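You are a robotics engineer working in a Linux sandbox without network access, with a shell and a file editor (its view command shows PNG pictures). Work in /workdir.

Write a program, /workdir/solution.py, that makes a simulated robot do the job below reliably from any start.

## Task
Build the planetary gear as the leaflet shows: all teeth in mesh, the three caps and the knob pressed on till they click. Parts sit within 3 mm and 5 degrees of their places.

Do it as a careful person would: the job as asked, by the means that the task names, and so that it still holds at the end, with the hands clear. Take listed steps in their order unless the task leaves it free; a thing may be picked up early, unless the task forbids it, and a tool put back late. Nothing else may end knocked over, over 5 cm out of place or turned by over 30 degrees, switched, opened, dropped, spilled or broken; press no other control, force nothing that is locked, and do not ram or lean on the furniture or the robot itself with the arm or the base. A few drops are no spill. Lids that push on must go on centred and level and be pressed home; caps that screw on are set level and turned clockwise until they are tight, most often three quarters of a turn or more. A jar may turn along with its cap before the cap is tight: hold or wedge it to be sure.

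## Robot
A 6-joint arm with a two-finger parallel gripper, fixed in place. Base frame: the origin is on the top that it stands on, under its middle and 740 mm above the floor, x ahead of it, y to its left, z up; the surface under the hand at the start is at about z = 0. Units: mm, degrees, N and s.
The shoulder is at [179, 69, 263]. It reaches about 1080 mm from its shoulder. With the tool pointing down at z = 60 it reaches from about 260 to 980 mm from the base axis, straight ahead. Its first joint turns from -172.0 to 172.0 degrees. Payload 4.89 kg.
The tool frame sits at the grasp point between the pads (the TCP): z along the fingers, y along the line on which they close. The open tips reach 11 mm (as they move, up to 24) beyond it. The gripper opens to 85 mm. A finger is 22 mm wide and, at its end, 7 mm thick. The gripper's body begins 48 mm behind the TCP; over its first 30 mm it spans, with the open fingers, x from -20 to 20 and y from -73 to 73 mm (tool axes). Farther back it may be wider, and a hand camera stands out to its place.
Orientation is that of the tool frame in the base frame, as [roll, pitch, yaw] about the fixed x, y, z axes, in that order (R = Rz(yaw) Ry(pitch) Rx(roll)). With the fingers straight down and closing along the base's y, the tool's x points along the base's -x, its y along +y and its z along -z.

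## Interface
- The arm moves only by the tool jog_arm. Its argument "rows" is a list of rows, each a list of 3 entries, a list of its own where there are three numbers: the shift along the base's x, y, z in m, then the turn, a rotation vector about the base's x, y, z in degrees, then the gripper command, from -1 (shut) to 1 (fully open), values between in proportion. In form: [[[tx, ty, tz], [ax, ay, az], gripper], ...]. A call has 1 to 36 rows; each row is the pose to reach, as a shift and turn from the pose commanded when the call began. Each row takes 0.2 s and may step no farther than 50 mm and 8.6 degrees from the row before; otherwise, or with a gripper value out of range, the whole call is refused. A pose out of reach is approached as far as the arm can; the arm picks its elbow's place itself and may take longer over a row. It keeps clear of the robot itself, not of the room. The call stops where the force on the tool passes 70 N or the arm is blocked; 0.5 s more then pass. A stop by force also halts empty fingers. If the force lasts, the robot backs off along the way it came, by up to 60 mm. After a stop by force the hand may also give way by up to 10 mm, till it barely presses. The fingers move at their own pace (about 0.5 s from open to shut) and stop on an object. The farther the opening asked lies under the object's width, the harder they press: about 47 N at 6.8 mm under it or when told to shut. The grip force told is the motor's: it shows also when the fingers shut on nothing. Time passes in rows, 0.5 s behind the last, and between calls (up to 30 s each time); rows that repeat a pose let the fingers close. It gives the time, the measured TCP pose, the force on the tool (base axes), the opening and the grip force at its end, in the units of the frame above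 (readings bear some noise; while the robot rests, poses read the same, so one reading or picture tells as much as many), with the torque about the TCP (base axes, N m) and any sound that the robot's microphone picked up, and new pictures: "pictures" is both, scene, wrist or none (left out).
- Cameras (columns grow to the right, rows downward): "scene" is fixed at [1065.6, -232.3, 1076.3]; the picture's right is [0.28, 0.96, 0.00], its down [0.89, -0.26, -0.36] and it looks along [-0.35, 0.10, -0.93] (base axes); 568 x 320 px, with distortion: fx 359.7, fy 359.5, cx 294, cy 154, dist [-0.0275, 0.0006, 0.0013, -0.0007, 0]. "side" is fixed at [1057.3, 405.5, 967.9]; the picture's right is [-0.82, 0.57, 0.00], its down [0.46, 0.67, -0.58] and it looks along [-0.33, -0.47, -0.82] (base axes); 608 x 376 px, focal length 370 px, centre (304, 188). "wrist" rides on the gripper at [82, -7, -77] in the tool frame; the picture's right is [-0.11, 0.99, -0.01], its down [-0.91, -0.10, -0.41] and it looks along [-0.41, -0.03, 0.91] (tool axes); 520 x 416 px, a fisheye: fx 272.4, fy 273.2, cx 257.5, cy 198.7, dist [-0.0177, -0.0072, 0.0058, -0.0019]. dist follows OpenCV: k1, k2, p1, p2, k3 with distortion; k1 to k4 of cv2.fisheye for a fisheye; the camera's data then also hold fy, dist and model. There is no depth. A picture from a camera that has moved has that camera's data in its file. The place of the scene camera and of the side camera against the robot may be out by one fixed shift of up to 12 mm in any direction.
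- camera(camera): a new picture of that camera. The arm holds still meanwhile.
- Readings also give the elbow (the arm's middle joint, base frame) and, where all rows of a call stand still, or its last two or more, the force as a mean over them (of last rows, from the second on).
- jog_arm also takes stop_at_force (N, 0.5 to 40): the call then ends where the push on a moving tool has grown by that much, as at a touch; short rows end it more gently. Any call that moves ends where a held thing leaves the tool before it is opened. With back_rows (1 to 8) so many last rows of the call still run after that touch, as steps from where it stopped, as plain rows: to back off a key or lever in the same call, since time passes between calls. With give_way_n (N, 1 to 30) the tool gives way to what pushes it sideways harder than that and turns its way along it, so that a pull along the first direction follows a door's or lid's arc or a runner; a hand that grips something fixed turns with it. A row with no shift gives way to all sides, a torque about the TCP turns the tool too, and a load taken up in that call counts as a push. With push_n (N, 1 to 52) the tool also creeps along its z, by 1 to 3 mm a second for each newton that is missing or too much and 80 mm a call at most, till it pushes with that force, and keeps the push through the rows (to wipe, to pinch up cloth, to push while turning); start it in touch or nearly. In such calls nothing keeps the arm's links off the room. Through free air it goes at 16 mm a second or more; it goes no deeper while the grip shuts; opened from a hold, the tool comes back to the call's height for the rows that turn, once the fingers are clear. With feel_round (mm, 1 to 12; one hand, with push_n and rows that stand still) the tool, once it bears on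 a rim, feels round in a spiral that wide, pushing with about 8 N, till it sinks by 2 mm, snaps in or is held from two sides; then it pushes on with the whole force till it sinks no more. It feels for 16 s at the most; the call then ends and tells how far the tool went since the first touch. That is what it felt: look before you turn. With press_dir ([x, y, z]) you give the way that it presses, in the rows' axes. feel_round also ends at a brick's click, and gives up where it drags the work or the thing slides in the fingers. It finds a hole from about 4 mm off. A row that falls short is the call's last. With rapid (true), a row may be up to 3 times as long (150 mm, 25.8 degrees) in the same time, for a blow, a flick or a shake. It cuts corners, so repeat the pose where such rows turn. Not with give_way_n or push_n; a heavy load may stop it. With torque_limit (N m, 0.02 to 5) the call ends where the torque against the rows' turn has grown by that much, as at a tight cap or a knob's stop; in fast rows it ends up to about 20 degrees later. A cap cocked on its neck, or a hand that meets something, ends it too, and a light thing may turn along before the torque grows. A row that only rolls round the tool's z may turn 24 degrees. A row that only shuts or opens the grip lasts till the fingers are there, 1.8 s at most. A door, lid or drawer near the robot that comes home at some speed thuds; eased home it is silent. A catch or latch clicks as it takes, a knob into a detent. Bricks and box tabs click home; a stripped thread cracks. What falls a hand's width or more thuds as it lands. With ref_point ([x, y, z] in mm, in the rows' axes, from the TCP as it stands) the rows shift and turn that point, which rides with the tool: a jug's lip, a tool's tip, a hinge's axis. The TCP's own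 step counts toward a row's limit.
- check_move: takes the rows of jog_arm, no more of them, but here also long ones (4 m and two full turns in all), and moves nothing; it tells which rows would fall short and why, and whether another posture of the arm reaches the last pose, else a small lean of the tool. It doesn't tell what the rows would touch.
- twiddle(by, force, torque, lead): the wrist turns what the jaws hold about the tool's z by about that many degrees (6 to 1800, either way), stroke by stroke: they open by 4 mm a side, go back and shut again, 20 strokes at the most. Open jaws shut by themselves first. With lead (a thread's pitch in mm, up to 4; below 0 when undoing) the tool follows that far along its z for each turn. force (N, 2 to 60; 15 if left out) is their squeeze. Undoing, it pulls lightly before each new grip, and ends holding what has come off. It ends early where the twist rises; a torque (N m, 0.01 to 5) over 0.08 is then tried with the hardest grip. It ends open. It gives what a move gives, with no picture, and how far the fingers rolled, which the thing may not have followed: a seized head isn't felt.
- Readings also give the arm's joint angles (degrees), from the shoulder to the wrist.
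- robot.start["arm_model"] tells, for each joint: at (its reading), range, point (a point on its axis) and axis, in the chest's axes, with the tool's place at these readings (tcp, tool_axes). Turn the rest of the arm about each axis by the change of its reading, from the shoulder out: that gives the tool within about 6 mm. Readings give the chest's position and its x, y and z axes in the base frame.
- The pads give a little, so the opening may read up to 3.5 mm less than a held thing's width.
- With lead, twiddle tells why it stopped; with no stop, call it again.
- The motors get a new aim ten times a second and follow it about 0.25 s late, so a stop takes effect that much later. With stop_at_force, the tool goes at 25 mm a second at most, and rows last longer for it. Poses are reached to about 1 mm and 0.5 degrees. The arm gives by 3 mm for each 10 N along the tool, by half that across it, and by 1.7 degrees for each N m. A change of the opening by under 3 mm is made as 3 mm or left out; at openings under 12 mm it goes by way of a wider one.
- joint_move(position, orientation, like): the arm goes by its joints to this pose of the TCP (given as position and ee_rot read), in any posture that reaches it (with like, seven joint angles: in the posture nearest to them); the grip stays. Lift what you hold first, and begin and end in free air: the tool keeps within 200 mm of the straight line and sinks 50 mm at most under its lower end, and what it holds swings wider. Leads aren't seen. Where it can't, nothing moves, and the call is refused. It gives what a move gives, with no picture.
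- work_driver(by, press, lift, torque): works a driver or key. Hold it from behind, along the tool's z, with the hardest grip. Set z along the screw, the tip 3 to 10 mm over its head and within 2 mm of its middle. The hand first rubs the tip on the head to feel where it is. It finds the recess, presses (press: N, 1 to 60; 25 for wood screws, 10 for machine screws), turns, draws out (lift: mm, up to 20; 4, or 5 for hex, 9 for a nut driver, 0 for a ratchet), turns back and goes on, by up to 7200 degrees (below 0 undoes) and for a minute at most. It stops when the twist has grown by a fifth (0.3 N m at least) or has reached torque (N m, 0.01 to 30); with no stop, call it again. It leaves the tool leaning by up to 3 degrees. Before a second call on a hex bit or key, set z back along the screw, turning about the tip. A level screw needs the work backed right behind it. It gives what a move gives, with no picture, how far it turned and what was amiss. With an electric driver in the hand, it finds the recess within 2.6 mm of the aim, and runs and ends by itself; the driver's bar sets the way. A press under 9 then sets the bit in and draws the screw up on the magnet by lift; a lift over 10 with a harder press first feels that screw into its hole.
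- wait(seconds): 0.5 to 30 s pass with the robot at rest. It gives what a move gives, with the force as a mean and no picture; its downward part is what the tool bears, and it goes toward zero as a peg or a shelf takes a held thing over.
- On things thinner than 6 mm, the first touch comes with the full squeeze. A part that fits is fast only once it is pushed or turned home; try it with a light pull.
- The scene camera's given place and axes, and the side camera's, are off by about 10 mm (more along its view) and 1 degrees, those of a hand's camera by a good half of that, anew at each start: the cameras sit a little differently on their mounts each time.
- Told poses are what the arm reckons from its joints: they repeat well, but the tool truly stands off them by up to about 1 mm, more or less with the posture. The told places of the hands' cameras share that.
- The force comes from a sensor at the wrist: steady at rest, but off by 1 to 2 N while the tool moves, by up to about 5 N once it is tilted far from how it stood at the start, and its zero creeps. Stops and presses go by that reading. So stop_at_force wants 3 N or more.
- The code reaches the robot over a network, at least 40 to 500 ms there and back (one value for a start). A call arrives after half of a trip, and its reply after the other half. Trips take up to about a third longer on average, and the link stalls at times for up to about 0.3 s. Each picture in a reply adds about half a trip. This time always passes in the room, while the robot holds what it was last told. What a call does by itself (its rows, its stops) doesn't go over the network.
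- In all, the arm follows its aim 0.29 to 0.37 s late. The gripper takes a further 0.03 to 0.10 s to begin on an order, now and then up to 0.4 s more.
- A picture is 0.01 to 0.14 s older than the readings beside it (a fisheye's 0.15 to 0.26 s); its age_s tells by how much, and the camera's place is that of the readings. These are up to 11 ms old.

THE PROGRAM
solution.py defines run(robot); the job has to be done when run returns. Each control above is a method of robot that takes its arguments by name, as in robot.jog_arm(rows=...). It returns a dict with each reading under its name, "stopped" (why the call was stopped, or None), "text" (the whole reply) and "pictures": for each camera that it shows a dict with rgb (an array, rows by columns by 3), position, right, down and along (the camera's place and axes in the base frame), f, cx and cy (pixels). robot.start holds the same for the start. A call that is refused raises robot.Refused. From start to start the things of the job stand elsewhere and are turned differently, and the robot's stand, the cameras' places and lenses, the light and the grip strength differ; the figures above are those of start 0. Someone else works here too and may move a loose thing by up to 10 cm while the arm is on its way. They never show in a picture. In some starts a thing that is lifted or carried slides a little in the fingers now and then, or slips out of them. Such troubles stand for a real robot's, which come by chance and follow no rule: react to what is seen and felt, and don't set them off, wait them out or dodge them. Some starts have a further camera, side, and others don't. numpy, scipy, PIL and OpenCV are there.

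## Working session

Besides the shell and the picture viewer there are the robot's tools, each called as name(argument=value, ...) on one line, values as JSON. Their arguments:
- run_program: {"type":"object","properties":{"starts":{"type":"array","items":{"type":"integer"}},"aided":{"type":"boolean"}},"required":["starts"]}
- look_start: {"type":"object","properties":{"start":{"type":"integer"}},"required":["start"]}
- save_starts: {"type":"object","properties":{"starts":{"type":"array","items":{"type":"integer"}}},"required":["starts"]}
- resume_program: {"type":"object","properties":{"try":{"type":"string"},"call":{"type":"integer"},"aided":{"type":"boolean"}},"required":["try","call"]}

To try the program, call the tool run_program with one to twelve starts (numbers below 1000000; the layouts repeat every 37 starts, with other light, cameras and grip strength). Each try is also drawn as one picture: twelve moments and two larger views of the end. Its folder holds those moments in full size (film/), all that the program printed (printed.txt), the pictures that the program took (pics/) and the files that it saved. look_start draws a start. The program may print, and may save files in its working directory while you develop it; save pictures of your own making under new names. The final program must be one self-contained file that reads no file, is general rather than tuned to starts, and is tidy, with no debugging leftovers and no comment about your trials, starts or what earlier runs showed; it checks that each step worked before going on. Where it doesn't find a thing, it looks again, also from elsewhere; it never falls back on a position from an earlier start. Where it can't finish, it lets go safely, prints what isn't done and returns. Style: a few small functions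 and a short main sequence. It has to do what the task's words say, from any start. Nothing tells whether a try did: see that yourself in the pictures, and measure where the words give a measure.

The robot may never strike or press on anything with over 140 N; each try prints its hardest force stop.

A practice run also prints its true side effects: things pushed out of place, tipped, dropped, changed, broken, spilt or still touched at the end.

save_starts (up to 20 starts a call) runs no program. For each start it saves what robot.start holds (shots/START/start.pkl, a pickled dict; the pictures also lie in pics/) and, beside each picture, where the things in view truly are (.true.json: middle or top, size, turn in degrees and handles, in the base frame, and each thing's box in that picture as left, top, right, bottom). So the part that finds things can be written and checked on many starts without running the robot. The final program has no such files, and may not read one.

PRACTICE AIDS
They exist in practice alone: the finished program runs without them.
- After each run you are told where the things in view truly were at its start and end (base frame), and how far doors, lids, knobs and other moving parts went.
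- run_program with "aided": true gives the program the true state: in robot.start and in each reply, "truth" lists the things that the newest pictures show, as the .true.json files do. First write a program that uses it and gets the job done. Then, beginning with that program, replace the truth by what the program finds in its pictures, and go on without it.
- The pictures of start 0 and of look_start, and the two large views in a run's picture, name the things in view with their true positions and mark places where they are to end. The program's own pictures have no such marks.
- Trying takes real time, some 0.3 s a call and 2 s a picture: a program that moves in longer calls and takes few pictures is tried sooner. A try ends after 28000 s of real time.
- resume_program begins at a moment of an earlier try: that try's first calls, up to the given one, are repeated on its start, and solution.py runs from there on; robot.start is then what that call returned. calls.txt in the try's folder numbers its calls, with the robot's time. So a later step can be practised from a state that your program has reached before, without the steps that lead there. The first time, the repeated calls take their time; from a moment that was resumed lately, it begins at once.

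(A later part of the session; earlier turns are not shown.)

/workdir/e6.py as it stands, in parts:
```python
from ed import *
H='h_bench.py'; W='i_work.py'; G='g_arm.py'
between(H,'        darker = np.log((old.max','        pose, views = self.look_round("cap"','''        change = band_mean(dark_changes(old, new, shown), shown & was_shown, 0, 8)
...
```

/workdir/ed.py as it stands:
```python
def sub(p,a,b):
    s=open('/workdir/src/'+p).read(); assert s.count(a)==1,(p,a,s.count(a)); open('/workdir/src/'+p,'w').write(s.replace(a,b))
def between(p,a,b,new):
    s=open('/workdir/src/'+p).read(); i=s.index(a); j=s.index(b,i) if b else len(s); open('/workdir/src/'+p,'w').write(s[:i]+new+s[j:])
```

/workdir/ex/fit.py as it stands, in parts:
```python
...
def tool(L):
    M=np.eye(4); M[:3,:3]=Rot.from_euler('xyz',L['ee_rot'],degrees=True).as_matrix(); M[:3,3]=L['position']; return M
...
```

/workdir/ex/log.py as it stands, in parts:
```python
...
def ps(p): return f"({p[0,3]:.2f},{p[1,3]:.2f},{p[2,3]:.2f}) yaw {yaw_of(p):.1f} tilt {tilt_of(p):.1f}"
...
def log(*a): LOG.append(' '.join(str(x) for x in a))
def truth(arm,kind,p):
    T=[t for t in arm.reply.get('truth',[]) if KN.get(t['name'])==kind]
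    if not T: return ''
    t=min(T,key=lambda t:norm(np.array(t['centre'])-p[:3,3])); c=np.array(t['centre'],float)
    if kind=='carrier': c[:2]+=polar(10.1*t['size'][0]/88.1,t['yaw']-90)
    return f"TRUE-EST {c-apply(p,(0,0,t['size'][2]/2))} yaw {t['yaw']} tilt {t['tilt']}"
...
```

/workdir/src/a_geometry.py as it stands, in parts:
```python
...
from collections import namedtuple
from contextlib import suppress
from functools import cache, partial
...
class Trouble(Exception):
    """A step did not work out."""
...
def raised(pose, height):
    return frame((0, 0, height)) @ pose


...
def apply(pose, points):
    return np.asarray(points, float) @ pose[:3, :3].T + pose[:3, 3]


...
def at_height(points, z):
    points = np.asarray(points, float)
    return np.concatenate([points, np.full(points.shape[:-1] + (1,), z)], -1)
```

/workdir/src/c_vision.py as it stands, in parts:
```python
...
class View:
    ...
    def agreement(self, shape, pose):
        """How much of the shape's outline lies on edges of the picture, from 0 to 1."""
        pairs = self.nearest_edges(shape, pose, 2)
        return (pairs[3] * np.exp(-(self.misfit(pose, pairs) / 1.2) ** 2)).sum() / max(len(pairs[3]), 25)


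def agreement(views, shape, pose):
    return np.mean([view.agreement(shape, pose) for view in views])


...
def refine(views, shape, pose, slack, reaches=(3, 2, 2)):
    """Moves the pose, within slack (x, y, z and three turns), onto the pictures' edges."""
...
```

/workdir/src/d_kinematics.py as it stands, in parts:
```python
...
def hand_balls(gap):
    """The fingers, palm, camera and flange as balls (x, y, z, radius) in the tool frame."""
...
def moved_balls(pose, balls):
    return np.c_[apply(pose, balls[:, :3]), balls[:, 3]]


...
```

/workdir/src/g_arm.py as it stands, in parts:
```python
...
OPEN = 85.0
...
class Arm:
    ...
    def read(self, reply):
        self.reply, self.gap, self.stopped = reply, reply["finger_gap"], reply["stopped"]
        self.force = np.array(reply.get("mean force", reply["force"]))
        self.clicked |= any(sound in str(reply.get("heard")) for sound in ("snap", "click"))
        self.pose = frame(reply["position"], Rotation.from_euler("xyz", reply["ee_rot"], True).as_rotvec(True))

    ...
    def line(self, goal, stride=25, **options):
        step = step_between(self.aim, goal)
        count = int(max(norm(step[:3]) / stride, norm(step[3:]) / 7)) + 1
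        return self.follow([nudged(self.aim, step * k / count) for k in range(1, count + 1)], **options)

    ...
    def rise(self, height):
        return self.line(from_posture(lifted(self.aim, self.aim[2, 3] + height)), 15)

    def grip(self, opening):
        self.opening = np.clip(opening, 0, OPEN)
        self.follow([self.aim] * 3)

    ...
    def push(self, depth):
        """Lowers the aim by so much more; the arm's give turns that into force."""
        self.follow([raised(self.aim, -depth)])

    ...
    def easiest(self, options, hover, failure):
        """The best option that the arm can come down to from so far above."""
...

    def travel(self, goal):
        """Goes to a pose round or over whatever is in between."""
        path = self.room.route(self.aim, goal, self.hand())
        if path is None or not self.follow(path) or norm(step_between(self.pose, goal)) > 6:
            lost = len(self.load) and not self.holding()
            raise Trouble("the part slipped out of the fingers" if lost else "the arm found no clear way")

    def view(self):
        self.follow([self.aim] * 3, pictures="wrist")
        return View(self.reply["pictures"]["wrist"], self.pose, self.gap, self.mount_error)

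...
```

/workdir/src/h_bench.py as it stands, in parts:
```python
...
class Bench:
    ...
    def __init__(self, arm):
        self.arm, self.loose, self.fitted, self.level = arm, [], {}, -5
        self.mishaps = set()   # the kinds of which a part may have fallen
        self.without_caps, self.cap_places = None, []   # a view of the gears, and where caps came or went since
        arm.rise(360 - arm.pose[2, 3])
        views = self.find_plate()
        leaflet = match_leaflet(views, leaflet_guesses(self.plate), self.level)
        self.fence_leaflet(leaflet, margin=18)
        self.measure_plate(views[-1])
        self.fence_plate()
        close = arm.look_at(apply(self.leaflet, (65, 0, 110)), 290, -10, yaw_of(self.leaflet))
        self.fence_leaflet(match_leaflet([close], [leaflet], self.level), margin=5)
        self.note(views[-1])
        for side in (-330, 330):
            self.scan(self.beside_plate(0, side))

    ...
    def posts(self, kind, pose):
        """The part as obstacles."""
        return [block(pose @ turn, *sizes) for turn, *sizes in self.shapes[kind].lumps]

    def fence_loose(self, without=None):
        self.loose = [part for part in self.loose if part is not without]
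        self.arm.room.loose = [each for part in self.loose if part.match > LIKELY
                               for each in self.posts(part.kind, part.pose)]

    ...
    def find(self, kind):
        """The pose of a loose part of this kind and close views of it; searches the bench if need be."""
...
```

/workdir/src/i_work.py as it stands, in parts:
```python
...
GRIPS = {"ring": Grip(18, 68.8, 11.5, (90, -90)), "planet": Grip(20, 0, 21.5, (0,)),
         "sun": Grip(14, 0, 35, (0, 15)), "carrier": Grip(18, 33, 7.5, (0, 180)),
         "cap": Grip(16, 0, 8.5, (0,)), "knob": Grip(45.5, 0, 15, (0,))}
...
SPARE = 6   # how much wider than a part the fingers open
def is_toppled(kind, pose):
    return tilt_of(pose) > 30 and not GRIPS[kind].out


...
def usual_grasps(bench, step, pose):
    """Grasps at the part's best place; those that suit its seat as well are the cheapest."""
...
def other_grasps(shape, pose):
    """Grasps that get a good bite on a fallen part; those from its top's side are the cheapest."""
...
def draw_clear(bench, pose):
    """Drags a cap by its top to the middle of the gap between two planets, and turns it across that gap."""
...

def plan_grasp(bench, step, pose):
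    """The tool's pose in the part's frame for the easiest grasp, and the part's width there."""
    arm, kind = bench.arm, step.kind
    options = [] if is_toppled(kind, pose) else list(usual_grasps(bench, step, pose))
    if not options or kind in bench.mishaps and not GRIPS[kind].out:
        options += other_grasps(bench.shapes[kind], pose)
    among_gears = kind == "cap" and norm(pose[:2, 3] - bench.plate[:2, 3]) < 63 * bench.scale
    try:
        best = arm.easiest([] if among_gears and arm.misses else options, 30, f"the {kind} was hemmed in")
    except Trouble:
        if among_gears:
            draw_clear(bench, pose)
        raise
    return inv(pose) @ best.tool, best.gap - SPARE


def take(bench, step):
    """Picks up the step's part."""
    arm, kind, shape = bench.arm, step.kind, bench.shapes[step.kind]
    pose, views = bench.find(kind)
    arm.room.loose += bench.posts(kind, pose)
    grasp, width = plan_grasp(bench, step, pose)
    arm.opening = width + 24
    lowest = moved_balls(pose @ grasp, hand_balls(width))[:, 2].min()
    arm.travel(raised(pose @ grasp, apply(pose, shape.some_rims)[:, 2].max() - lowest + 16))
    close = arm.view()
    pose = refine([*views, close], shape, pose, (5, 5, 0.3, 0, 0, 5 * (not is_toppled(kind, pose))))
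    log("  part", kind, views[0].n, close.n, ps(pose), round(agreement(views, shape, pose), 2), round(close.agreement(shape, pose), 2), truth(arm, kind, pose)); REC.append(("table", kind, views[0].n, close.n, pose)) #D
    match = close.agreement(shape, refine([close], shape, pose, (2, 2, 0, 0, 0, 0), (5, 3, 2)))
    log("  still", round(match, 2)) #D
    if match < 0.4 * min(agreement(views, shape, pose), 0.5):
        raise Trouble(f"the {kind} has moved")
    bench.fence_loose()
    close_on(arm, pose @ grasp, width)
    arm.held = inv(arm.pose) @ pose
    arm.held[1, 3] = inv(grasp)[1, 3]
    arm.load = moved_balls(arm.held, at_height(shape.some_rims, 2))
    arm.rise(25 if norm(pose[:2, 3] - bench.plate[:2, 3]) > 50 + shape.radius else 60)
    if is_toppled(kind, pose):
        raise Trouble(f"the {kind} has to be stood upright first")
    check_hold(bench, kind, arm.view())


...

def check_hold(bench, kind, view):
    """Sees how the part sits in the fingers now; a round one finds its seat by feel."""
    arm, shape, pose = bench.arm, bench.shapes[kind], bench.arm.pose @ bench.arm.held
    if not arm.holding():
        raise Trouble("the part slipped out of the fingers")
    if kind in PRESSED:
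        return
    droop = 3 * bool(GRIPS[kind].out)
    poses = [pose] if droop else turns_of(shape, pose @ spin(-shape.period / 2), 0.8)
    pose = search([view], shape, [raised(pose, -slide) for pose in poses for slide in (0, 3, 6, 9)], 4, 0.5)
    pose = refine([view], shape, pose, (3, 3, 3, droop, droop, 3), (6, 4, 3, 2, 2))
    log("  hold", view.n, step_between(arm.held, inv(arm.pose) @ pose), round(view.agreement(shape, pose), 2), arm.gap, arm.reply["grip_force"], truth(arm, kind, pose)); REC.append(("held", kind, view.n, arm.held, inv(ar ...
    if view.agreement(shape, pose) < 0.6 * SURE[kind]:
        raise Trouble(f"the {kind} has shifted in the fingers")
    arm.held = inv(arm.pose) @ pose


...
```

```bash
cd /workdir && python3 - <<'E'
from ed import *
between('i_work.py','def plan_grasp(','def check_hold(','''def plan_grasp(bench, step, pose, lift):
    """The tool's pose in the part's frame for the easiest grasp that allows this lift, and the part's width there."""
    arm, kind = bench.arm, step.kind
    options = [] if is_toppled(kind, pose) else list(usual_grasps(bench, step, pose))
    if not options or kind in bench.mishaps and not GRIPS[kind].out:
        options += other_grasps(bench.shapes[kind], pose)
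    among_gears = kind == "cap" and norm(pose[:2, 3] - bench.plate[:2, 3]) < 63 * bench.scale
    try:
        best = arm.easiest([] if among_gears and arm.misses else options, lift + 5, f"the {kind} was hemmed in")
    except Trouble:
        if among_gears:
            draw_clear(bench, pose)
        raise
    return inv(pose) @ best.tool, best.gap - SPARE


def last_look(bench, kind, pose, views):
    """The part's exact pose, seen from just above it; one that doesn't show there is looked for once more."""
    shape, close = bench.shapes[kind], bench.arm.view()
    pose = refine([*views, close], shape, pose, (5, 5, 0.3, 0, 0, 5 * (not is_toppled(kind, pose))))
    log("  part", kind, views[0].n, close.n, ps(pose), round(agreement(views, shape, pose), 2), round(close.agreement(shape, pose), 2), truth(bench.arm, kind, pose)); REC.append(("table", kind, views[0].n, close.n, pose)) #D
    match = close.agreement(shape, refine([close], shape, pose, (2, 2, 0, 0, 0, 0), (5, 3, 2)))
    log("  still", round(match, 2)) #D
    if match < 0.4 * min(agreement(views, shape, pose), 0.5) and norm(pose[:3, 3] - bench.missed_at) > 5:
        bench.missed_at = pose[:3, 3]
        raise Trouble(f"the {kind} seems to have moved")
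    return pose


def take(bench, step):
    """Picks up the step's part; a grasp that fails stays among the misses and is not tried again."""
    arm, kind, shape = bench.arm, step.kind, bench.shapes[step.kind]
    pose, views = bench.find(kind)
    arm.room.loose += bench.posts(kind, pose)
    lift = 25 if norm(pose[:2, 3] - bench.plate[:2, 3]) > 50 + shape.radius else 60
    grasp, width = plan_grasp(bench, step, pose, lift)
    arm.opening = min(width + 24, OPEN)
    lowest = moved_balls(pose @ grasp, hand_balls(width))[:, 2].min()
    with arm.trying(pose @ grasp):
        arm.travel(raised(pose @ grasp, apply(pose, shape.some_rims)[:, 2].max() - lowest + 16))
    pose = last_look(bench, kind, pose, views)
    bench.fence_loose()
    with arm.trying(pose @ grasp):
        close_on(arm, pose @ grasp, width)
    arm.held = inv(arm.pose) @ pose
    arm.held[1, 3] = inv(grasp)[1, 3]
    arm.load = moved_balls(arm.held, at_height(shape.some_rims, 2))
    arm.rise(lift)
    if is_toppled(kind, pose):
        raise Trouble(f"the {kind} has to be stood upright first")
    check_hold(bench, kind, arm.view())


def close_on(arm, tool, width):
    """Goes down to a grasp and closes the fingers."""
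    arm.opening = width + SPARE
    arm.line(raised(tool, arm.aim[2, 3] - tool[2, 3]))
    if not arm.line(tool, 5, stop_at_force=8):
        if arm.pose[2, 3] > tool[2, 3] + 4:
            raise Trouble("the fingers met something beside the part")
        arm.push(-1.5)
    arm.grip(width - 9)
    log("  gripped", arm.gap, round(width, 1), arm.reply["grip_force"]) #D
    if not -3.5 < arm.gap - width < 2.5:
        arm.grip(width + SPARE)
        raise Trouble("the fingers did not get hold of the part")


''')
sub('i_work.py','''"""Picks up the step's part; a grasp that fails stays among the misses and is not tried again."""''','''"""Picks up the step's part."""''')
sub('g_arm.py','''    def travel(self, goal):''','''    @contextmanager
    def trying(self, tool):
        """A pose with which something goes wrong stays among the misses and is not chosen again."""
        self.misses.append(tool)
        yield
        self.misses.pop()

    def travel(self, goal):''')
sub('a_geometry.py','from contextlib import suppress','from contextlib import contextmanager, suppress')
sub('h_bench.py','''        self.without_caps, self''','''        self.missed_at = np.zeros(3)   # where a part last failed to show
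        self.without_caps, self''') if open('src/h_bench.py').read().count('        self.without_caps, self')==1 else sub('h_bench.py','''may have fallen
''','''may have fallen
        self.missed_at = np.zeros(3)   # where a part last failed to show
''')
E
cat ed.py; grep -n 'def check_hold' src/i_work.py; ./build.sh dev ex/drop.py; cat src/[a-y]_*.py | grep -v ' #D$' | awk 'length>120'
```

```text
def sub(p,a,b):
    s=open('/workdir/src/'+p).read(); assert s.count(a)==1,(p,a,s.count(a)); open('/workdir/src/'+p,'w').write(s.replace(a,b))
def between(p,a,b,new):
    s=open('/workdir/src/'+p).read(); i=s.index(a); j=s.index(b,i) if b else len(s); open('/workdir/src/'+p,'w').write(s[:i]+new+s[j:])
167:def check_hold(bench, kind, view):
1521 solution.py
unused: ['__getattr__', '_fit']
```

run_program(starts=[4,7,10,18,21,2,5,8,11,15,27,31], aided=true)

```text
start 4: the program ran to its end; ended at 1442 s after 707 calls; force stops 0; side effects: none; picture: runs/024_start4/film.png
truly, at the start (base frame, mm): ring gear middle [580.0, -540.0, 7.0], turned 175.0 degrees; planet gear middle [783.0, -203.0, 14.0], turned 47.0 degrees; planet gear middle [723.0, 159.0, 14.0], turned 15.0 degrees; planet gear middle [830.0, -24.0, 14.0], turned 54.0 degrees; sun gear middle [864.0, -323.0, 36.0], turned 150.0 degrees; planet carrier middle [539.0, 47.0, 5.0], turned 108.0 degrees; axle cap middle [525.0, -310.0, 8.0], turned 3.0 degrees; axle cap middle [684.0, -324.0, 8.0], turned -153.0 degrees; axle cap middle [567.0, -327.0, 8.0], turned -11.0 degrees; drive knob middle [717.0, 39.0, 12.0], turned 101.0 degrees; gear leaflet middle [370.0, -155.0, 122.0], turned 90.0 degrees
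truly, at the end (base frame, mm): ring gear middle [656.0, -175.0, 20.0], turned -16.0 degrees; planet gear middle [613.0, -175.0, 26.0], turned 27.0 degrees; planet gear middle [677.0, -137.0, 26.0], turned -69.0 degrees; planet gear middle [678.0, -211.0, 26.0], turned 2.0 degrees; sun gear middle [656.0, -175.0, 48.0], turned 165.0 degrees; planet carrier middle [645.0, -175.0, 46.0], turned 91.0 degrees; axle cap middle [678.0, -211.0, 60.0], turned 13.0 degrees; axle cap middle [677.0, -137.0, 60.0], turned -153.0 degrees; axle cap middle [613.0, -175.0, 60.0], turned -2.0 degrees; drive knob middle [656.0, -175.0, 86.0], turned -50.0 degrees; gear leaflet middle [370.0, -155.0, 122.0], turned 90.0 degrees
Going on with the carrier: the part slipped out of the fingers.
Going on with the cap: the part slipped out of the fingers.
Going on with the cap: the cap was hemmed in.
Going on with the cap: the cap has to be stood upright first.
Going on with the cap: the part slipped out of the fingers.
Going on with the cap: the cap has to be stood upright first.
Going on with the cap: the cap has to be stood upright first.
Going on with the knob: the part slipped out of the fingers.
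Going on with the knob: the knob has to be stood upright first.
Going on with the knob: the knob has to be stood upright first.
The planetary gear is built.

start 7: the program ran to its end; ended at 1660 s after 913 calls; force stops 0; side effects: none; picture: runs/024_start7/film.png
truly, at the start (base frame, mm): ring gear middle [427.0, -794.0, 0.0], turned -60.0 degrees; planet gear middle [210.0, -345.0, 5.0], turned 164.0 degrees; planet gear middle [30.0, -608.0, 5.0], turned -37.0 degrees; planet gear middle [57.0, -489.0, 5.0], turned -151.0 degrees; sun gear middle [149.0, -470.0, 25.0], turned 168.0 degrees; planet carrier middle [-23.0, -276.0, -2.0], turned -161.0 degrees; axle cap middle [289.0, -829.0, 0.0], turned -153.0 degrees; axle cap middle [290.0, -723.0, 0.0], turned 20.0 degrees; axle cap middle [344.0, -561.0, 0.0], turned -131.0 degrees; drive knob middle [183.0, -707.0, 5.0], turned -79.0 degrees
truly, at the end (base frame, mm): ring gear middle [214.0, -591.0, 11.0], turned -136.0 degrees; planet gear middle [204.0, -554.0, 17.0], turned 139.0 degrees; planet gear middle [252.0, -600.0, 17.0], turned 66.0 degrees; planet gear middle [187.0, -619.0, 17.0], turned -175.0 degrees; sun gear middle [215.0, -591.0, 37.0], turned -25.0 degrees; planet carrier middle [224.0, -593.0, 34.0], turned -104.0 degrees; axle cap middle [204.0, -554.0, 47.0], turned -87.0 degrees; axle cap middle [187.0, -619.0, 47.0], turned 109.0 degrees; axle cap middle [252.0, -601.0, 47.0], turned -81.0 degrees; drive knob middle [215.0, -591.0, 71.0], turned 94.0 degrees; gear leaflet middle [30.0, -805.0, 124.0], turned 133.0 degrees
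Going on with the ring: the part slipped out of the fingers.
Going on with the planet: the planet seems to have moved.
Going on with the planet: the part slipped out of the fingers.
Going on with the planet: the planet has to be stood upright first.
Going on with the planet: the planet has to be stood upright first.
Going on with the sun: the part slipped out of the fingers.
Going on with the sun: the sun has to be stood upright first.
Going on with the cap: the part slipped out of the fingers.
Going on with the cap: the fingers did not get hold of the part.
Going on with the cap: the cap was hemmed in.
Going on with the cap: the cap has to be stood upright first.
Going on with the cap: the cap has to be stood upright first.
Going on with the cap: the part slipped out of the fingers.
Going on with the cap: the cap has to be stood upright first.
Going on with the knob: the part slipped out of the fingers.
Going on with the knob: the knob has to be stood upright first.
Going on with the knob: the knob has to be stood upright first.
The planetary gear is built.

start 10: the program ran to its end; ended at 1650 s after 901 calls; force stops 0; side effects: none; picture: runs/024_start10/film.png
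truly, at the start (base frame, mm): ring gear middle [563.0, -372.0, 0.0], turned -152.0 degrees; planet gear middle [775.0, 200.0, 7.0], turned -93.0 degrees; planet gear middle [615.0, 94.0, 7.0], turned 52.0 degrees; planet gear middle [802.0, 309.0, 7.0], turned -5.0 degrees; sun gear middle [817.0, -90.0, 28.0], turned -105.0 degrees; planet carrier middle [583.0, 277.0, -2.0], turned -140.0 degrees; axle cap middle [748.0, -312.0, 1.0], turned -159.0 degrees; axle cap middle [678.0, -218.0, 1.0], turned 10.0 degrees; axle cap middle [869.0, -289.0, 1.0], turned 6.0 degrees; drive knob middle [553.0, 41.0, 5.0], turned -139.0 degrees; gear leaflet middle [398.0, -22.0, 126.0], turned 84.0 degrees
truly, at the end (base frame, mm): ring gear middle [675.0, -50.0, 13.0], turned -41.0 degrees; planet gear middle [693.0, -88.0, 19.0], turned 159.0 degrees; planet gear middle [634.0, -45.0, 19.0], turned 17.0 degrees; planet gear middle [700.0, -16.0, 19.0], turned -80.0 degrees; sun gear middle [675.0, -49.0, 41.0], turned -109.0 degrees; planet carrier middle [680.0, -59.0, 38.0], turned -156.0 degrees; axle cap middle [634.0, -45.0, 52.0], turned 106.0 degrees; axle cap middle [593.0, -284.0, 1.0], turned 72.0 degrees; axle cap middle [693.0, -88.0, 52.0], turned -72.0 degrees; drive knob middle [553.0, 41.0, 5.0], turned -139.0 degrees; gear leaflet middle [398.0, -22.0, 126.0], turned 84.0 degrees
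Going on with the sun: the part slipped out of the fingers.
Going on with the sun: the sun has to be stood upright first.
Going on with the carrier: the part slipped out of the fingers.
Going on with the cap: the part slipped out of the fingers.
Going on with the cap: the part slipped out of the fingers.
Going on with the cap: the cap has to be stood upright first.
Going on with the cap: the cap has to be stood upright first.
Going on with the cap: the cap has to be stood upright first.
Going on with the cap: the cap has to be stood upright first.
Going on with the cap: the cap has to be stood upright first.
Going on with the cap: the cap has to be stood upright first.
Going on with the cap: the cap has to be stood upright first.
Going on with the cap: the cap has to be stood upright first.
Going on with the cap: the cap has to be stood upright first.
Going on with the cap: the cap has to be stood upright first.
Going on with the cap: the part slipped out of the fingers.
Going on with the cap: the cap has to be stood upright first.
Going on with the cap: the cap has to be stood upright first.
^^^^^^^^^^^^^^^^
RuntimeError: harness: step takes too long

start 18: the program ran to its end; ended at 1295 s after 624 calls; force stops 0; side effects: none; picture: runs/024_start18/film.png
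truly, at the start (base frame, mm): ring gear middle [668.0, -95.0, 5.0], turned 45.0 degrees; planet gear middle [730.0, 449.0, 11.0], turned 109.0 degrees; planet gear middle [629.0, 752.0, 11.0], turned 66.0 degrees; planet gear middle [901.0, 568.0, 11.0], turned 67.0 degrees; sun gear middle [779.0, 146.0, 31.0], turned -167.0 degrees; planet carrier middle [436.0, 624.0, 3.0], turned 23.0 degrees; axle cap middle [646.0, 187.0, 6.0], turned -90.0 degrees; axle cap middle [571.0, 417.0, 6.0], turned -42.0 degrees; axle cap middle [833.0, 27.0, 6.0], turned -141.0 degrees; drive knob middle [616.0, 154.0, 10.0], turned 133.0 degrees; gear leaflet middle [374.0, 199.0, 135.0], turned 92.0 degrees
truly, at the end (base frame, mm): ring gear middle [665.0, 289.0, 17.0], turned 156.0 degrees; planet gear middle [625.0, 287.0, 23.0], turned 50.0 degrees; planet gear middle [684.0, 323.0, 23.0], turned 51.0 degrees; planet gear middle [685.0, 254.0, 23.0], turned 124.0 degrees; sun gear middle [665.0, 288.0, 43.0], turned 74.0 degrees; planet carrier middle [669.0, 297.0, 41.0], turned -29.0 degrees; axle cap middle [684.0, 254.0, 54.0], turned 86.0 degrees; axle cap middle [625.0, 287.0, 54.0], turned 19.0 degrees; axle cap middle [684.0, 322.0, 54.0], turned -8.0 degrees; drive knob middle [665.0, 288.0, 78.0], turned -19.0 degrees; gear leaflet middle [374.0, 199.0, 135.0], turned 92.0 degrees
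Going on with the sun: the part slipped out of the fingers.
Going on with the sun: the sun has to be stood upright first.
Going on with the cap: the part slipped out of the fingers.
Going on with the cap: the cap has to be stood upright first.
Going on with the cap: the cap has to be stood upright first.
Going on with the cap: the part slipped out of the fingers.
Going on with the cap: the cap has to be stood upright first.
Going on with the knob: the part slipped out of the fingers.
The planetary gear is built.

start 21: the program ran to its end; ended at 780 s after 479 calls; force stops 0; side effects: none; picture: runs/024_start21/film.png
truly, at the start (base frame, mm): ring gear middle [644.0, 45.0, -2.0], turned 98.0 degrees; planet gear middle [856.0, 341.0, 4.0], turned 177.0 degrees; planet gear middle [808.0, 425.0, 4.0], turned 13.0 degrees; planet gear middle [640.0, 421.0, 4.0], turned -99.0 degrees; sun gear middle [544.0, 349.0, 25.0], turned 20.0 degrees; planet carrier middle [659.0, 537.0, -4.0], turned 122.0 degrees; axle cap middle [783.0, -35.0, -1.0], turned 162.0 degrees; axle cap middle [680.0, 700.0, -1.0], turned 110.0 degrees; axle cap middle [836.0, 214.0, -1.0], turned 162.0 degrees; drive knob middle [759.0, 126.0, 3.0], turned 165.0 degrees; gear leaflet middle [412.0, 311.0, 114.0], turned 88.0 degrees
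truly, at the end (base frame, mm): ring gear middle [698.0, 275.0, 10.0], turned 149.0 degrees; planet gear middle [720.0, 241.0, 16.0], turned 173.0 degrees; planet gear middle [717.0, 312.0, 16.0], turned -19.0 degrees; planet gear middle [656.0, 273.0, 16.0], turned 173.0 degrees; sun gear middle [698.0, 275.0, 37.0], turned 16.0 degrees; planet carrier middle [687.0, 275.0, 35.0], turned 93.0 degrees; axle cap middle [720.0, 241.0, 48.0], turned 137.0 degrees; axle cap middle [716.0, 312.0, 48.0], turned 73.0 degrees; axle cap middle [657.0, 273.0, 48.0], turned 28.0 degrees; drive knob middle [698.0, 275.0, 74.0], turned -93.0 degrees; gear leaflet middle [412.0, 311.0, 114.0], turned 88.0 degrees
Going on with the carrier: the part slipped out of the fingers.
Going on with the cap: the part slipped out of the fingers.
Going on with the cap: the part slipped out of the fingers.
Going on with the knob: the part slipped out of the fingers.
Going on with the knob: the knob has to be stood upright first.
The planetary gear is built.

start 2: the program ran to its end; ended at 991 s after 579 calls; force stops 0; side effects: none; picture: runs/024_start2/film.png
truly, at the start (base frame, mm): ring gear middle [766.0, -301.0, 1.0], turned 164.0 degrees; planet gear middle [82.0, -249.0, 6.0], turned -26.0 degrees; planet gear middle [931.0, -199.0, 6.0], turned 50.0 degrees; planet gear middle [336.0, -147.0, 6.0], turned 142.0 degrees; sun gear middle [538.0, -48.0, 26.0], turned 41.0 degrees; planet carrier middle [341.0, -6.0, -1.0], turned -111.0 degrees; axle cap middle [855.0, -155.0, 2.0], turned -76.0 degrees; axle cap middle [233.0, -228.0, 2.0], turned -85.0 degrees; axle cap middle [665.0, -204.0, 2.0], turned 98.0 degrees; drive knob middle [540.0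, -345.0, 6.0], turned 100.0 degrees
truly, at the end (base frame, mm): ring gear middle [515.0, -224.0, 12.0], turned -169.0 degrees; planet gear middle [484.0, -201.0, 18.0], turned 2.0 degrees; planet gear middle [550.0, -210.0, 18.0], turned -47.0 degrees; planet gear middle [510.0, -262.0, 18.0], turned 147.0 degrees; sun gear middle [515.0, -224.0, 37.0], turned 80.0 degrees; planet carrier middle [523.0, -221.0, 35.0], turned -67.0 degrees; axle cap middle [855.0, -155.0, 2.0], turned -76.0 degrees; axle cap middle [343.0, -403.0, 2.0], turned 43.0 degrees; axle cap middle [510.0, -262.0, 48.0], turned -29.0 degrees; drive knob middle [540.0, -345.0, 6.0], turned 100.0 degrees; gear leaflet middle [561.0, -509.0, 126.0], turned 173.0 degrees
Going on with the sun: the sun does not go down on its seat.
Going on with the cap: the part slipped out of the fingers.
Going on with the cap: the cap was hemmed in.
Going on with the cap: the cap was hemmed in.
Going on with the cap: the cap was hemmed in.
Going on with the cap: the cap was hemmed in.
Going on with the cap: the cap was hemmed in.
Going on with the cap: the cap was hemmed in.
Going on with the cap: the cap was hemmed in.
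Going on with the cap: the cap was hemmed in.
Going on with the cap: the cap was hemmed in.
Going on with the cap: the cap was hemmed in.
^^^^^^^^^^^^^^^^
RuntimeError: harness: step takes too long

start 5: the program ran to its end; ended at 474 s after 303 calls; force stops 0; side effects: none; picture: runs/024_start5/film.png
truly, at the start (base frame, mm): ring gear middle [836.0, -252.0, -3.0], turned -79.0 degrees; planet gear middle [549.0, -359.0, 3.0], turned 23.0 degrees; planet gear middle [508.0, -78.0, 3.0], turned 133.0 degrees; planet gear middle [273.0, -268.0, 3.0], turned -50.0 degrees; sun gear middle [433.0, -238.0, 24.0], turned -68.0 degrees; planet carrier middle [420.0, 8.0, -5.0], turned -79.0 degrees; axle cap middle [885.0, -33.0, -2.0], turned -139.0 degrees; axle cap middle [618.0, -389.0, -2.0], turned -21.0 degrees; axle cap middle [296.0, -452.0, -2.0], turned 133.0 degrees; drive knob middle [728.0, -115.0, 2.0], turned -62.0 degrees; gear leaflet middle [607.0, -513.0, 125.0], turned -175.0 degrees
truly, at the end (base frame, mm): ring gear middle [582.0, -236.0, 9.0], turned -101.0 degrees; planet gear middle [586.0, -275.0, 15.0], turned 49.0 degrees; planet gear middle [614.0, -212.0, 15.0], turned 122.0 degrees; planet gear middle [545.0, -219.0, 15.0], turned -71.0 degrees; sun gear middle [582.0, -236.0, 36.0], turned -42.0 degrees; planet carrier middle [590.0, -230.0, 33.0], turned -55.0 degrees; axle cap middle [545.0, -219.0, 47.0], turned -46.0 degrees; axle cap middle [585.0, -276.0, 47.0], turned -18.0 degrees; axle cap middle [615.0, -213.0, 47.0], turned 125.0 degrees; drive knob middle [582.0, -236.0, 72.0], turned -86.0 degrees; gear leaflet middle [607.0, -513.0, 125.0], turned -175.0 degrees
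The planetary gear is built.

start 8: the program ran to its end; ended at 1450 s after 833 calls; force stops 0; side effects: none; picture: runs/024_start8/film.png
truly, at the start (base frame, mm): ring gear middle [672.0, -12.0, -2.0], turned 174.0 degrees; planet gear middle [668.0, 504.0, 5.0], turned -173.0 degrees; planet gear middle [831.0, 413.0, 5.0], turned 154.0 degrees; planet gear middle [733.0, 417.0, 5.0], turned -98.0 degrees; sun gear middle [847.0, 56.0, 27.0], turned 18.0 degrees; planet carrier middle [908.0, 194.0, -4.0], turned -64.0 degrees; axle cap middle [963.0, 56.0, 0.0], turned 124.0 degrees; axle cap middle [907.0, -26.0, 0.0], turned 103.0 degrees; axle cap middle [825.0, -10.0, 0.0], turned -107.0 degrees; drive knob middle [822.0, 640.0, 4.0], turned -104.0 degrees; gear leaflet middle [469.0, 235.0, 116.0], turned 87.0 degrees
truly, at the end (base frame, mm): ring gear middle [745.0, 225.0, 11.0], turned 33.0 degrees; planet gear middle [766.0, 188.0, 17.0], turned 72.0 degrees; planet gear middle [768.0, 261.0, 17.0], turned -119.0 degrees; planet gear middle [703.0, 226.0, 17.0], turned -120.0 degrees; sun gear middle [745.0, 225.0, 39.0], turned 40.0 degrees; planet carrier middle [751.0, 234.0, 37.0], turned -32.0 degrees; axle cap middle [765.0, 188.0, 51.0], turned 177.0 degrees; axle cap middle [768.0, 261.0, 51.0], turned 138.0 degrees; axle cap middle [703.0, 226.0, 51.0], turned -154.0 degrees; drive knob middle [528.0, 377.0, 12.0], turned 46.0 degrees; gear leaflet middle [469.0, 234.0, 116.0], turned 87.0 degrees
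Going on with the ring: the ring seems to have moved.
Going on with the ring: the part slipped out of the fingers.
Going on with the planet: the part slipped out of the fingers.
Going on with the planet: the planet has to be stood upright first.
Going on with the carrier: the part slipped out of the fingers.
Going on with the cap: the part slipped out of the fingers.
Going on with the knob: the part slipped out of the fingers.
Going on with the knob: no knob is in sight.
Going on with the knob: no knob is in sight.
Going on with the knob: no knob is in sight.
Going on with the knob: no knob is in sight.
Going on with the knob: no knob is in sight.
Going on with the knob: no knob is in sight.
Going on with the knob: no knob is in sight.
Going on with the knob: no knob is in sight.
^^^^^^^^^^^^^^^^
RuntimeError: harness: step takes too long

start 11: the program ran to its end; ended at 906 s after 458 calls; force stops 0; side effects: none; picture: runs/024_start11/film.png
truly, at the start (base frame, mm): ring gear middle [874.0, -188.0, -1.0], turned -62.0 degrees; planet gear middle [473.0, 49.0, 5.0], turned -29.0 degrees; planet gear middle [291.0, -243.0, 5.0], turned -65.0 degrees; planet gear middle [483.0, -350.0, 5.0], turned 99.0 degrees; sun gear middle [728.0, -182.0, 26.0], turned -110.0 degrees; planet carrier middle [266.0, -375.0, -3.0], turned -98.0 degrees; axle cap middle [612.0, -358.0, 0.0], turned 119.0 degrees; axle cap middle [714.0, -250.0, 0.0], turned -22.0 degrees; axle cap middle [746.0, -342.0, 0.0], turned -73.0 degrees; drive knob middle [475.0, -77.0, 4.0], turned 17.0 degrees
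truly, at the end (base frame, mm): ring gear middle [555.0, -208.0, 11.0], turned -151.0 degrees; planet gear middle [518.0, -192.0, 17.0], turned 3.0 degrees; planet gear middle [589.0, -186.0, 17.0], turned -66.0 degrees; planet gear middle [559.0, -250.0, 17.0], turned 173.0 degrees; sun gear middle [556.0, -209.0, 39.0], turned -107.0 degrees; planet carrier middle [564.0, -203.0, 36.0], turned -54.0 degrees; axle cap middle [559.0, -249.0, 49.0], turned 64.0 degrees; axle cap middle [588.0, -185.0, 49.0], turned 73.0 degrees; axle cap middle [518.0, -192.0, 49.0], turned -126.0 degrees; drive knob middle [556.0, -209.0, 75.0], turned -72.0 degrees; gear leaflet middle [569.0, -501.0, 125.0], turned -176.0 degrees
Going on with the sun: the part slipped out of the fingers.
Going on with the sun: the sun has to be stood upright first.
Going on with the knob: the part slipped out of the fingers.
Going on with the knob: the knob has to be stood upright first.
The planetary gear is built.

start 15: the program ran to its end; ended at 1135 s after 611 calls; force stops 0; side effects: none; picture: runs/024_start15/film.png
truly, at the start (base frame, mm): ring gear middle [698.0, -48.0, 3.0], turned -147.0 degrees; planet gear middle [579.0, 457.0, 9.0], turned -34.0 degrees; planet gear middle [780.0, 568.0, 9.0], turned 53.0 degrees; planet gear middle [830.0, 688.0, 9.0], turned 45.0 degrees; sun gear middle [863.0, 174.0, 31.0], turned -5.0 degrees; planet carrier middle [599.0, 611.0, 1.0], turned -142.0 degrees; axle cap middle [938.0, 104.0, 4.0], turned 62.0 degrees; axle cap middle [877.0, 327.0, 4.0], turned -92.0 degrees; axle cap middle [704.0, 129.0, 4.0], turned -13.0 degrees; drive knob middle [931.0, 525.0, 8.0], turned 0.0 degrees; gear leaflet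 middle [445.0, 171.0, 122.0], turned 88.0 degrees
truly, at the end (base frame, mm): ring gear middle [732.0, 300.0, 15.0], turned 154.0 degrees; planet gear middle [690.0, 298.0, 22.0], turned -31.0 degrees; planet gear middle [754.0, 265.0, 22.0], turned 89.0 degrees; planet gear middle [752.0, 337.0, 22.0], turned -102.0 degrees; sun gear middle [732.0, 300.0, 43.0], turned -3.0 degrees; planet carrier middle [737.0, 291.0, 41.0], turned -148.0 degrees; axle cap middle [754.0, 264.0, 54.0], turned -179.0 degrees; axle cap middle [752.0, 337.0, 54.0], turned -61.0 degrees; axle cap middle [690.0, 299.0, 54.0], turned 117.0 degrees; drive knob middle [732.0, 300.0, 80.0], turned 23.0 degrees; gear leaflet middle [445.0, 171.0, 122.0], turned 89.0 degrees
Going on with the carrier: the part slipped out of the fingers.
Going on with the cap: the part slipped out of the fingers.
Going on with the cap: the cap has to be stood upright first.
Going on with the cap: the cap has to be stood upright first.
Going on with the knob: the part slipped out of the fingers.
Going on with the knob: the knob has to be stood upright first.
Going on with the knob: the knob does not go down on its seat.
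The planetary gear is built.

start 27: the program ran to its end; ended at 999 s after 512 calls; force stops 0; side effects: none; picture: runs/024_start27/film.png
truly, at the start (base frame, mm): ring gear middle [797.0, -209.0, 7.0], turned 102.0 degrees; planet gear middle [427.0, 48.0, 14.0], turned -175.0 degrees; planet gear middle [440.0, -260.0, 14.0], turned 178.0 degrees; planet gear middle [643.0, -266.0, 14.0], turned 49.0 degrees; sun gear middle [910.0, -67.0, 36.0], turned 35.0 degrees; planet carrier middle [320.0, 120.0, 5.0], turned 31.0 degrees; axle cap middle [539.0, -282.0, 8.0], turned -104.0 degrees; axle cap middle [819.0, -22.0, 8.0], turned -21.0 degrees; axle cap middle [937.0, -128.0, 8.0], turned 11.0 degrees; drive knob middle [372.0, -149.0, 13.0], turned 140.0 degrees; gear leaflet middle [583.0, -420.0, 141.0], turned 175.0 degrees
truly, at the end (base frame, mm): ring gear middle [555.0, -131.0, 20.0], turned 104.0 degrees; planet gear middle [519.0, -107.0, 26.0], turned -154.0 degrees; planet gear middle [594.0, -112.0, 26.0], turned 15.0 degrees; planet gear middle [553.0, -175.0, 26.0], turned 38.0 degrees; sun gear middle [555.0, -132.0, 49.0], turned 10.0 degrees; planet carrier middle [546.0, -125.0, 46.0], turned 56.0 degrees; axle cap middle [552.0, -175.0, 60.0], turned 48.0 degrees; axle cap middle [594.0, -113.0, 60.0], turned -95.0 degrees; axle cap middle [519.0, -108.0, 60.0], turned -4.0 degrees; drive knob middle [555.0, -132.0, 87.0], turned 172.0 degrees; gear leaflet middle [583.0, -420.0, 141.0], turned 175.0 degrees
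Going on with the ring: the part slipped out of the fingers.
Going on with the planet: the part slipped out of the fingers.
Going on with the cap: the part slipped out of the fingers.
Going on with the cap: the cap has to be stood upright first.
Going on with the knob: the part slipped out of the fingers.
The planetary gear is built.

start 31: the program ran to its end; ended at 953 s after 542 calls; force stops 0; side effects: none; picture: runs/024_start31/film.png
truly, at the start (base frame, mm): ring gear middle [328.0, -87.0, 1.0], turned 104.0 degrees; planet gear middle [678.0, -335.0, 7.0], turned 147.0 degrees; planet gear middle [829.0, -540.0, 7.0], turned -21.0 degrees; planet gear middle [348.0, -313.0, 7.0], turned 77.0 degrees; sun gear middle [583.0, -179.0, 27.0], turned -154.0 degrees; planet carrier middle [674.0, -468.0, -1.0], turned -33.0 degrees; axle cap middle [545.0, -150.0, 2.0], turned 179.0 degrees; axle cap middle [396.0, -231.0, 2.0], turned 37.0 degrees; axle cap middle [519.0, -567.0, 2.0], turned 126.0 degrees; drive knob middle [386.0, -383.0, 6.0], turned 26.0 degrees
truly, at the end (base frame, mm): ring gear middle [516.0, -305.0, 13.0], turned -124.0 degrees; planet gear middle [547.0, -279.0, 19.0], turned 49.0 degrees; planet gear middle [524.0, -344.0, 19.0], turned 72.0 degrees; planet gear middle [478.0, -291.0, 19.0], turned 51.0 degrees; sun gear middle [517.0, -305.0, 39.0], turned -121.0 degrees; planet carrier middle [524.0, -298.0, 37.0], turned -49.0 degrees; axle cap middle [547.0, -279.0, 50.0], turned 151.0 degrees; axle cap middle [479.0, -292.0, 50.0], turned -98.0 degrees; axle cap middle [524.0, -345.0, 50.0], turned -91.0 degrees; drive knob middle [517.0, -305.0, 75.0], turned 60.0 degrees; gear leaflet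 middle [709.0, -81.0, 127.0], turned -51.0 degrees
Going on with the ring: the part slipped out of the fingers.
Going on with the sun: the part slipped out of the fingers.
Going on with the cap: the part slipped out of the fingers.
Going on with the cap: the cap has to be stood upright first.
Going on with the cap: the part slipped out of the fingers.
Going on with the knob: the part slipped out of the fingers.
The planetary gear is built.
```

```bash
cd /workdir && awk "/STEP.*'sun'/{f=1} /STEP.*'carrier'/{f=0} f" runs/024_start2/log.txt | grep -v -e loose -e 'no route' -e darkness | cut -c1-190 | head -44; echo; echo == 15;  grep -B16 -A12 'knob does not go' runs/024_start15/log.txt | grep -v loose| cut -c1-190
```

```text
STEP Step(kind='sun', axle=None, height=0, entry=27) 220.6
  examine 30 (539.08,-47.79,-6.19) yaw 11.4 tilt 0.0 0.32
  chosen 69 106 19 [-21.86 362.43  24.05   0.    -0.   -33.23] 0
  part sun 30 31 (539.15,-47.67,-6.26) yaw 10.8 tilt 0.0 0.31 0.36 TRUE-EST [-1.15 -0.33  0.26] yaw 41.0 tilt 0
  still 0.37
  gripped 13.3 13.2 34.6
  hold 32 [-1.53  0.66  0.75  0.   -0.    0.37] 0.38 13.3 33.8 TRUE-EST [-2.48 -0.71  1.8 ] yaw 40.0 tilt 0
  chosen 0 65 19 [-41.74 388.55  36.67  -0.06   0.08 -35.39] 0
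  hold 33 [ 0.31 -0.15  0.08 -0.   -0.    0.37] 0.3 13.3 34.1 TRUE-EST [-2.75 -0.26  0.98] yaw 23.0 tilt 0
  mate (511.77,-262.21,4.67) yaw -82.6 tilt 0.0 0.31 148
  mate (551.45,-209.68,4.68) yaw -65.2 tilt 0.0 0.11 -114
  mate (485.29,-200.83,4.67) yaw -83.5 tilt 0.0 0.32 160
  plate seen [0.32 0.35 0.29] [-41.72 387.12  68.01   0.28  -0.05 -35.32]
  down 0 [ 0.98  0.34 14.94  0.1   0.01  0.04] [ 0.6  0.5 -0.5] 13.3 False stopped in row 8: the force on the tool changed by as much a
  down 1 [ 1.02  0.83 12.95 -0.03 -0.31 10.54] [1.9 2.1 0.3] 13.3 False stopped in row 3: the force on the tool changed by as much a
  felt {'mean force': [-0.84, 0.26, 7.84], 'the tool went since the first touch': [0.6, 3.9, -1.8]} None [-0.84  0.26  7.84] [ 1.82  0.89 10.81 -3.94 -0.2   8.96]
  down 2 [ 1.65  0.95 10.82 -4.12 -0.34  8.95] [ 0.8 -2.5  0.2] 12.9 False stopped in row 3: the force on the tool changed by as much a
  hold 34 [ 1.48 -0.13 -2.15 -0.01  0.05 -2.72] 0.31 12.9 33.9 TRUE-EST [-0.3  -0.42 -0.78] yaw 48.0 tilt 4
  down 3 [ 0.84  0.13  7.75 -3.37 -0.39  5.86] [ 4.8 -1.9 -1.7] 13.3 False stopped in row 2: the force on the tool changed by as much a
   ! 166 t 288.7 [516.2, -223.4, 54.7] [-179.2, -1.9, -170.4] F [-0.3, -0.1, 0.6] gap 12.9 34.7  stopped in row 2: it sank and bears again, or is held from two sides;  
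  felt {'mean force': [0.84, -1.97, 7.94], 'the tool went since the first touch': [0.6, -1.9, -6.8], 'stopped in row 2': 'it sank and bears again, or is held from two sides; the commanded po
TROUBLE the sun does not go down on its seat 290.9 None
  chosen 0 3 21 [-28.61 685.13  27.5    0.     0.   -58.61] 0
  aside stopped in row 10: the force on the tool changed by as much as was asked; the commanded pose now lies on the row's line, as far along as the tool got [-0.3 -0.3  1.1] 0.0992932309609
  seated 36 [-0.45 -1.6  -0.  ] 0.06 TRUE-EST [297.64 -33.78 -10.67] yaw 68.0 tilt 0
STEP Step(kind='sun', axle=None, height=0, entry=27) 309.7
  examine 37 (814.12,-258.01,-6.19) yaw 8.0 tilt 0.0 0.3
  any way 40 (813.97,-258.09,-5.26) yaw -22.3 tilt 0.3 0.32 TRUE-EST [-0.81  0.18 -0.73] yaw 68.0 tilt 0
  chosen 68 103 19 [-28.68 684.45  24.67   0.17   0.27  53.63] 0
  part sun 37 41 (814.12,-258.09,-5.22) yaw -22.4 tilt 0.3 0.32 0.32 TRUE-EST [-0.96  0.18 -0.78] yaw 68.0 tilt 0
  still 0.36
  gripped 12.9 13.2 33.9
  hold 42 [-1.58  0.74  2.06  0.    0.01 -0.06] 0.36 12.9 34.5 TRUE-EST [-0.91  1.63  1.38] yaw 68.0 tilt 0
  chosen 0 62 19 [-41.52 387.72  38.57  -0.07   0.04  25.32] 0
  hold 43 [ 0.37 -0.2  -0.8   0.   -0.    0.08] 0.31 12.9 34.7 TRUE-EST [-1.43  1.45  1.18] yaw 83.0 tilt 0
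  mate (511.44,-263.44,4.67) yaw -66.2 tilt 0.0 0.22 -99
  mate (551.56,-210.13,4.68) yaw -70.8 tilt 0.0 0.31 -30
  mate (485.00,-201.75,4.67) yaw -69.8 tilt 0.0 0.34 -45
  plate seen [ 0.35 -0.43  0.03] [-41.64 387.84  70.61  -0.18   0.09  25.16]
  down 0 [ 0.33 -0.76  0.16 -0.13 -0.15  0.29] [ 0.4 -1.   1.1] 12.9 False stopped in row 13: the force on the tool changed by as much 
  seated 44 [ 0.23 -0.53 -0.  ] 0.31 TRUE-EST [-0.36  0.22  0.33] yaw 80.0 tilt 0

== 15
  examine 115 (723.38,-29.54,-3.85) yaw -0.8 tilt 0.0 0.52
  any way 118 (723.13,-29.90,-4.12) yaw -149.5 tilt 0.4 0.48 TRUE-EST [-0.21 -0.1  -0.38] yaw -3.0 tilt 0
  chosen 37 65 53 [ -14.17  551.96    6.38   -0.36   -0.13 -134.7 ] 0
  part knob 115 119 (723.14,-29.88,-4.08) yaw -144.0 tilt 0.4 0.47 0.41 TRUE-EST [-0.22 -0.14 -0.42] yaw -3.0 tilt 0
  still 0.42
  gripped 47.2 47.4 42.0
  chosen 0 36 53 [  13.52  623.3    79.71    0.07    0.13 -138.3 ] 0
  plate seen [-0.06 -0.01  0.32] [  13.56  622.95   97.78    0.07    0.07 -138.04]
  down 0 [-0.13  0.08  5.87 -0.1  -0.1  -0.22] [-0.2 -0.1  0.5] 46.4 False stopped in row 6: the force on the tool changed by as much a
  felt {'mean force': [0.09, -0.2, 7.46], 'the tool went since the first touch': [-1.6, 1.5, 0.4], 'hardest press of base, trunk or arm so far': '41 N'} None [ 0.09 -0.2   7.46] [-1.45  1.44
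  down 1 [-1.95  1.54  6.37 -0.74 -0.44 -0.82] [-0.5 -0.8  0.6] 46.4 False stopped in row 3: the force on the tool changed by as much a
  felt {'mean force': [-0.53, 0.95, 7.04], 'the tool went since the first touch': [0.8, -2.7, -0.4], 'hardest press of base, trunk or arm so far': '41 N'} None [-0.53  0.95  7.04] [ 0.11 -1.
  down 2 [ 0.03 -1.74  6.28 -0.68 -1.15 -1.32] [1.1 1.7 1.4] 46.4 False stopped in row 4: the force on the tool changed by as much a
  felt {'mean force': [0.69, 1.61, 7.26], 'the tool went since the first touch': [-0.5, 1.2, -0.3], 'hardest press of base, trunk or arm so far': '41 N'} None [0.69 1.61 7.26] [-0.54 -0.68  
  down 3 [-1.55 -0.32  6.58 -0.83 -1.19 -2.12] [1.8 0.1 1.9] 46.4 False stopped in row 4: the force on the tool changed by as much a
  felt {'mean force': [0.73, 0.9, 7.33], 'the tool went since the first touch': [1.7, 1.2, -0.9], 'hardest press of base, trunk or arm so far': '41 N'} None [0.73 0.9  7.33] [-0.15  0.28  5.
TROUBLE the knob does not go down on its seat 1040.0 None
  chosen 0 5 54 [ -14.23  550.14    9.97   -0.      0.   -134.23] 0
  aside stopped in row 10: the force on the tool changed by as much as was asked; the commanded pose now lies on the row's line, as far along as the tool got [-0.4  0.6  0.8] 0.1551747589199
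  seated 124 [ 0.61  2.23 -0.  ] 0.1 TRUE-EST [  -7.96 -329.12  -73.04] yaw -4.0 tilt 0
STEP Step(kind='knob', axle=None, height=58, entry=11) 1061.0
  examine 125 (724.27,-28.81,-3.85) yaw 1.2 tilt 0.0 0.53
  any way 128 (723.92,-28.42,-4.33) yaw 2.3 tilt 0.4 0.46 TRUE-EST [ 0.05 -0.49 -0.17] yaw -4.0 tilt 0
  chosen 37 64 53 [-14.22 551.8    6.01  -0.26   0.33 -16.5 ] 0
  part knob 125 129 (724.02,-28.53,-4.19) yaw 5.1 tilt 0.4 0.46 0.4 TRUE-EST [-0.06 -0.39 -0.31] yaw -4.0 tilt 0
  still 0.43
```

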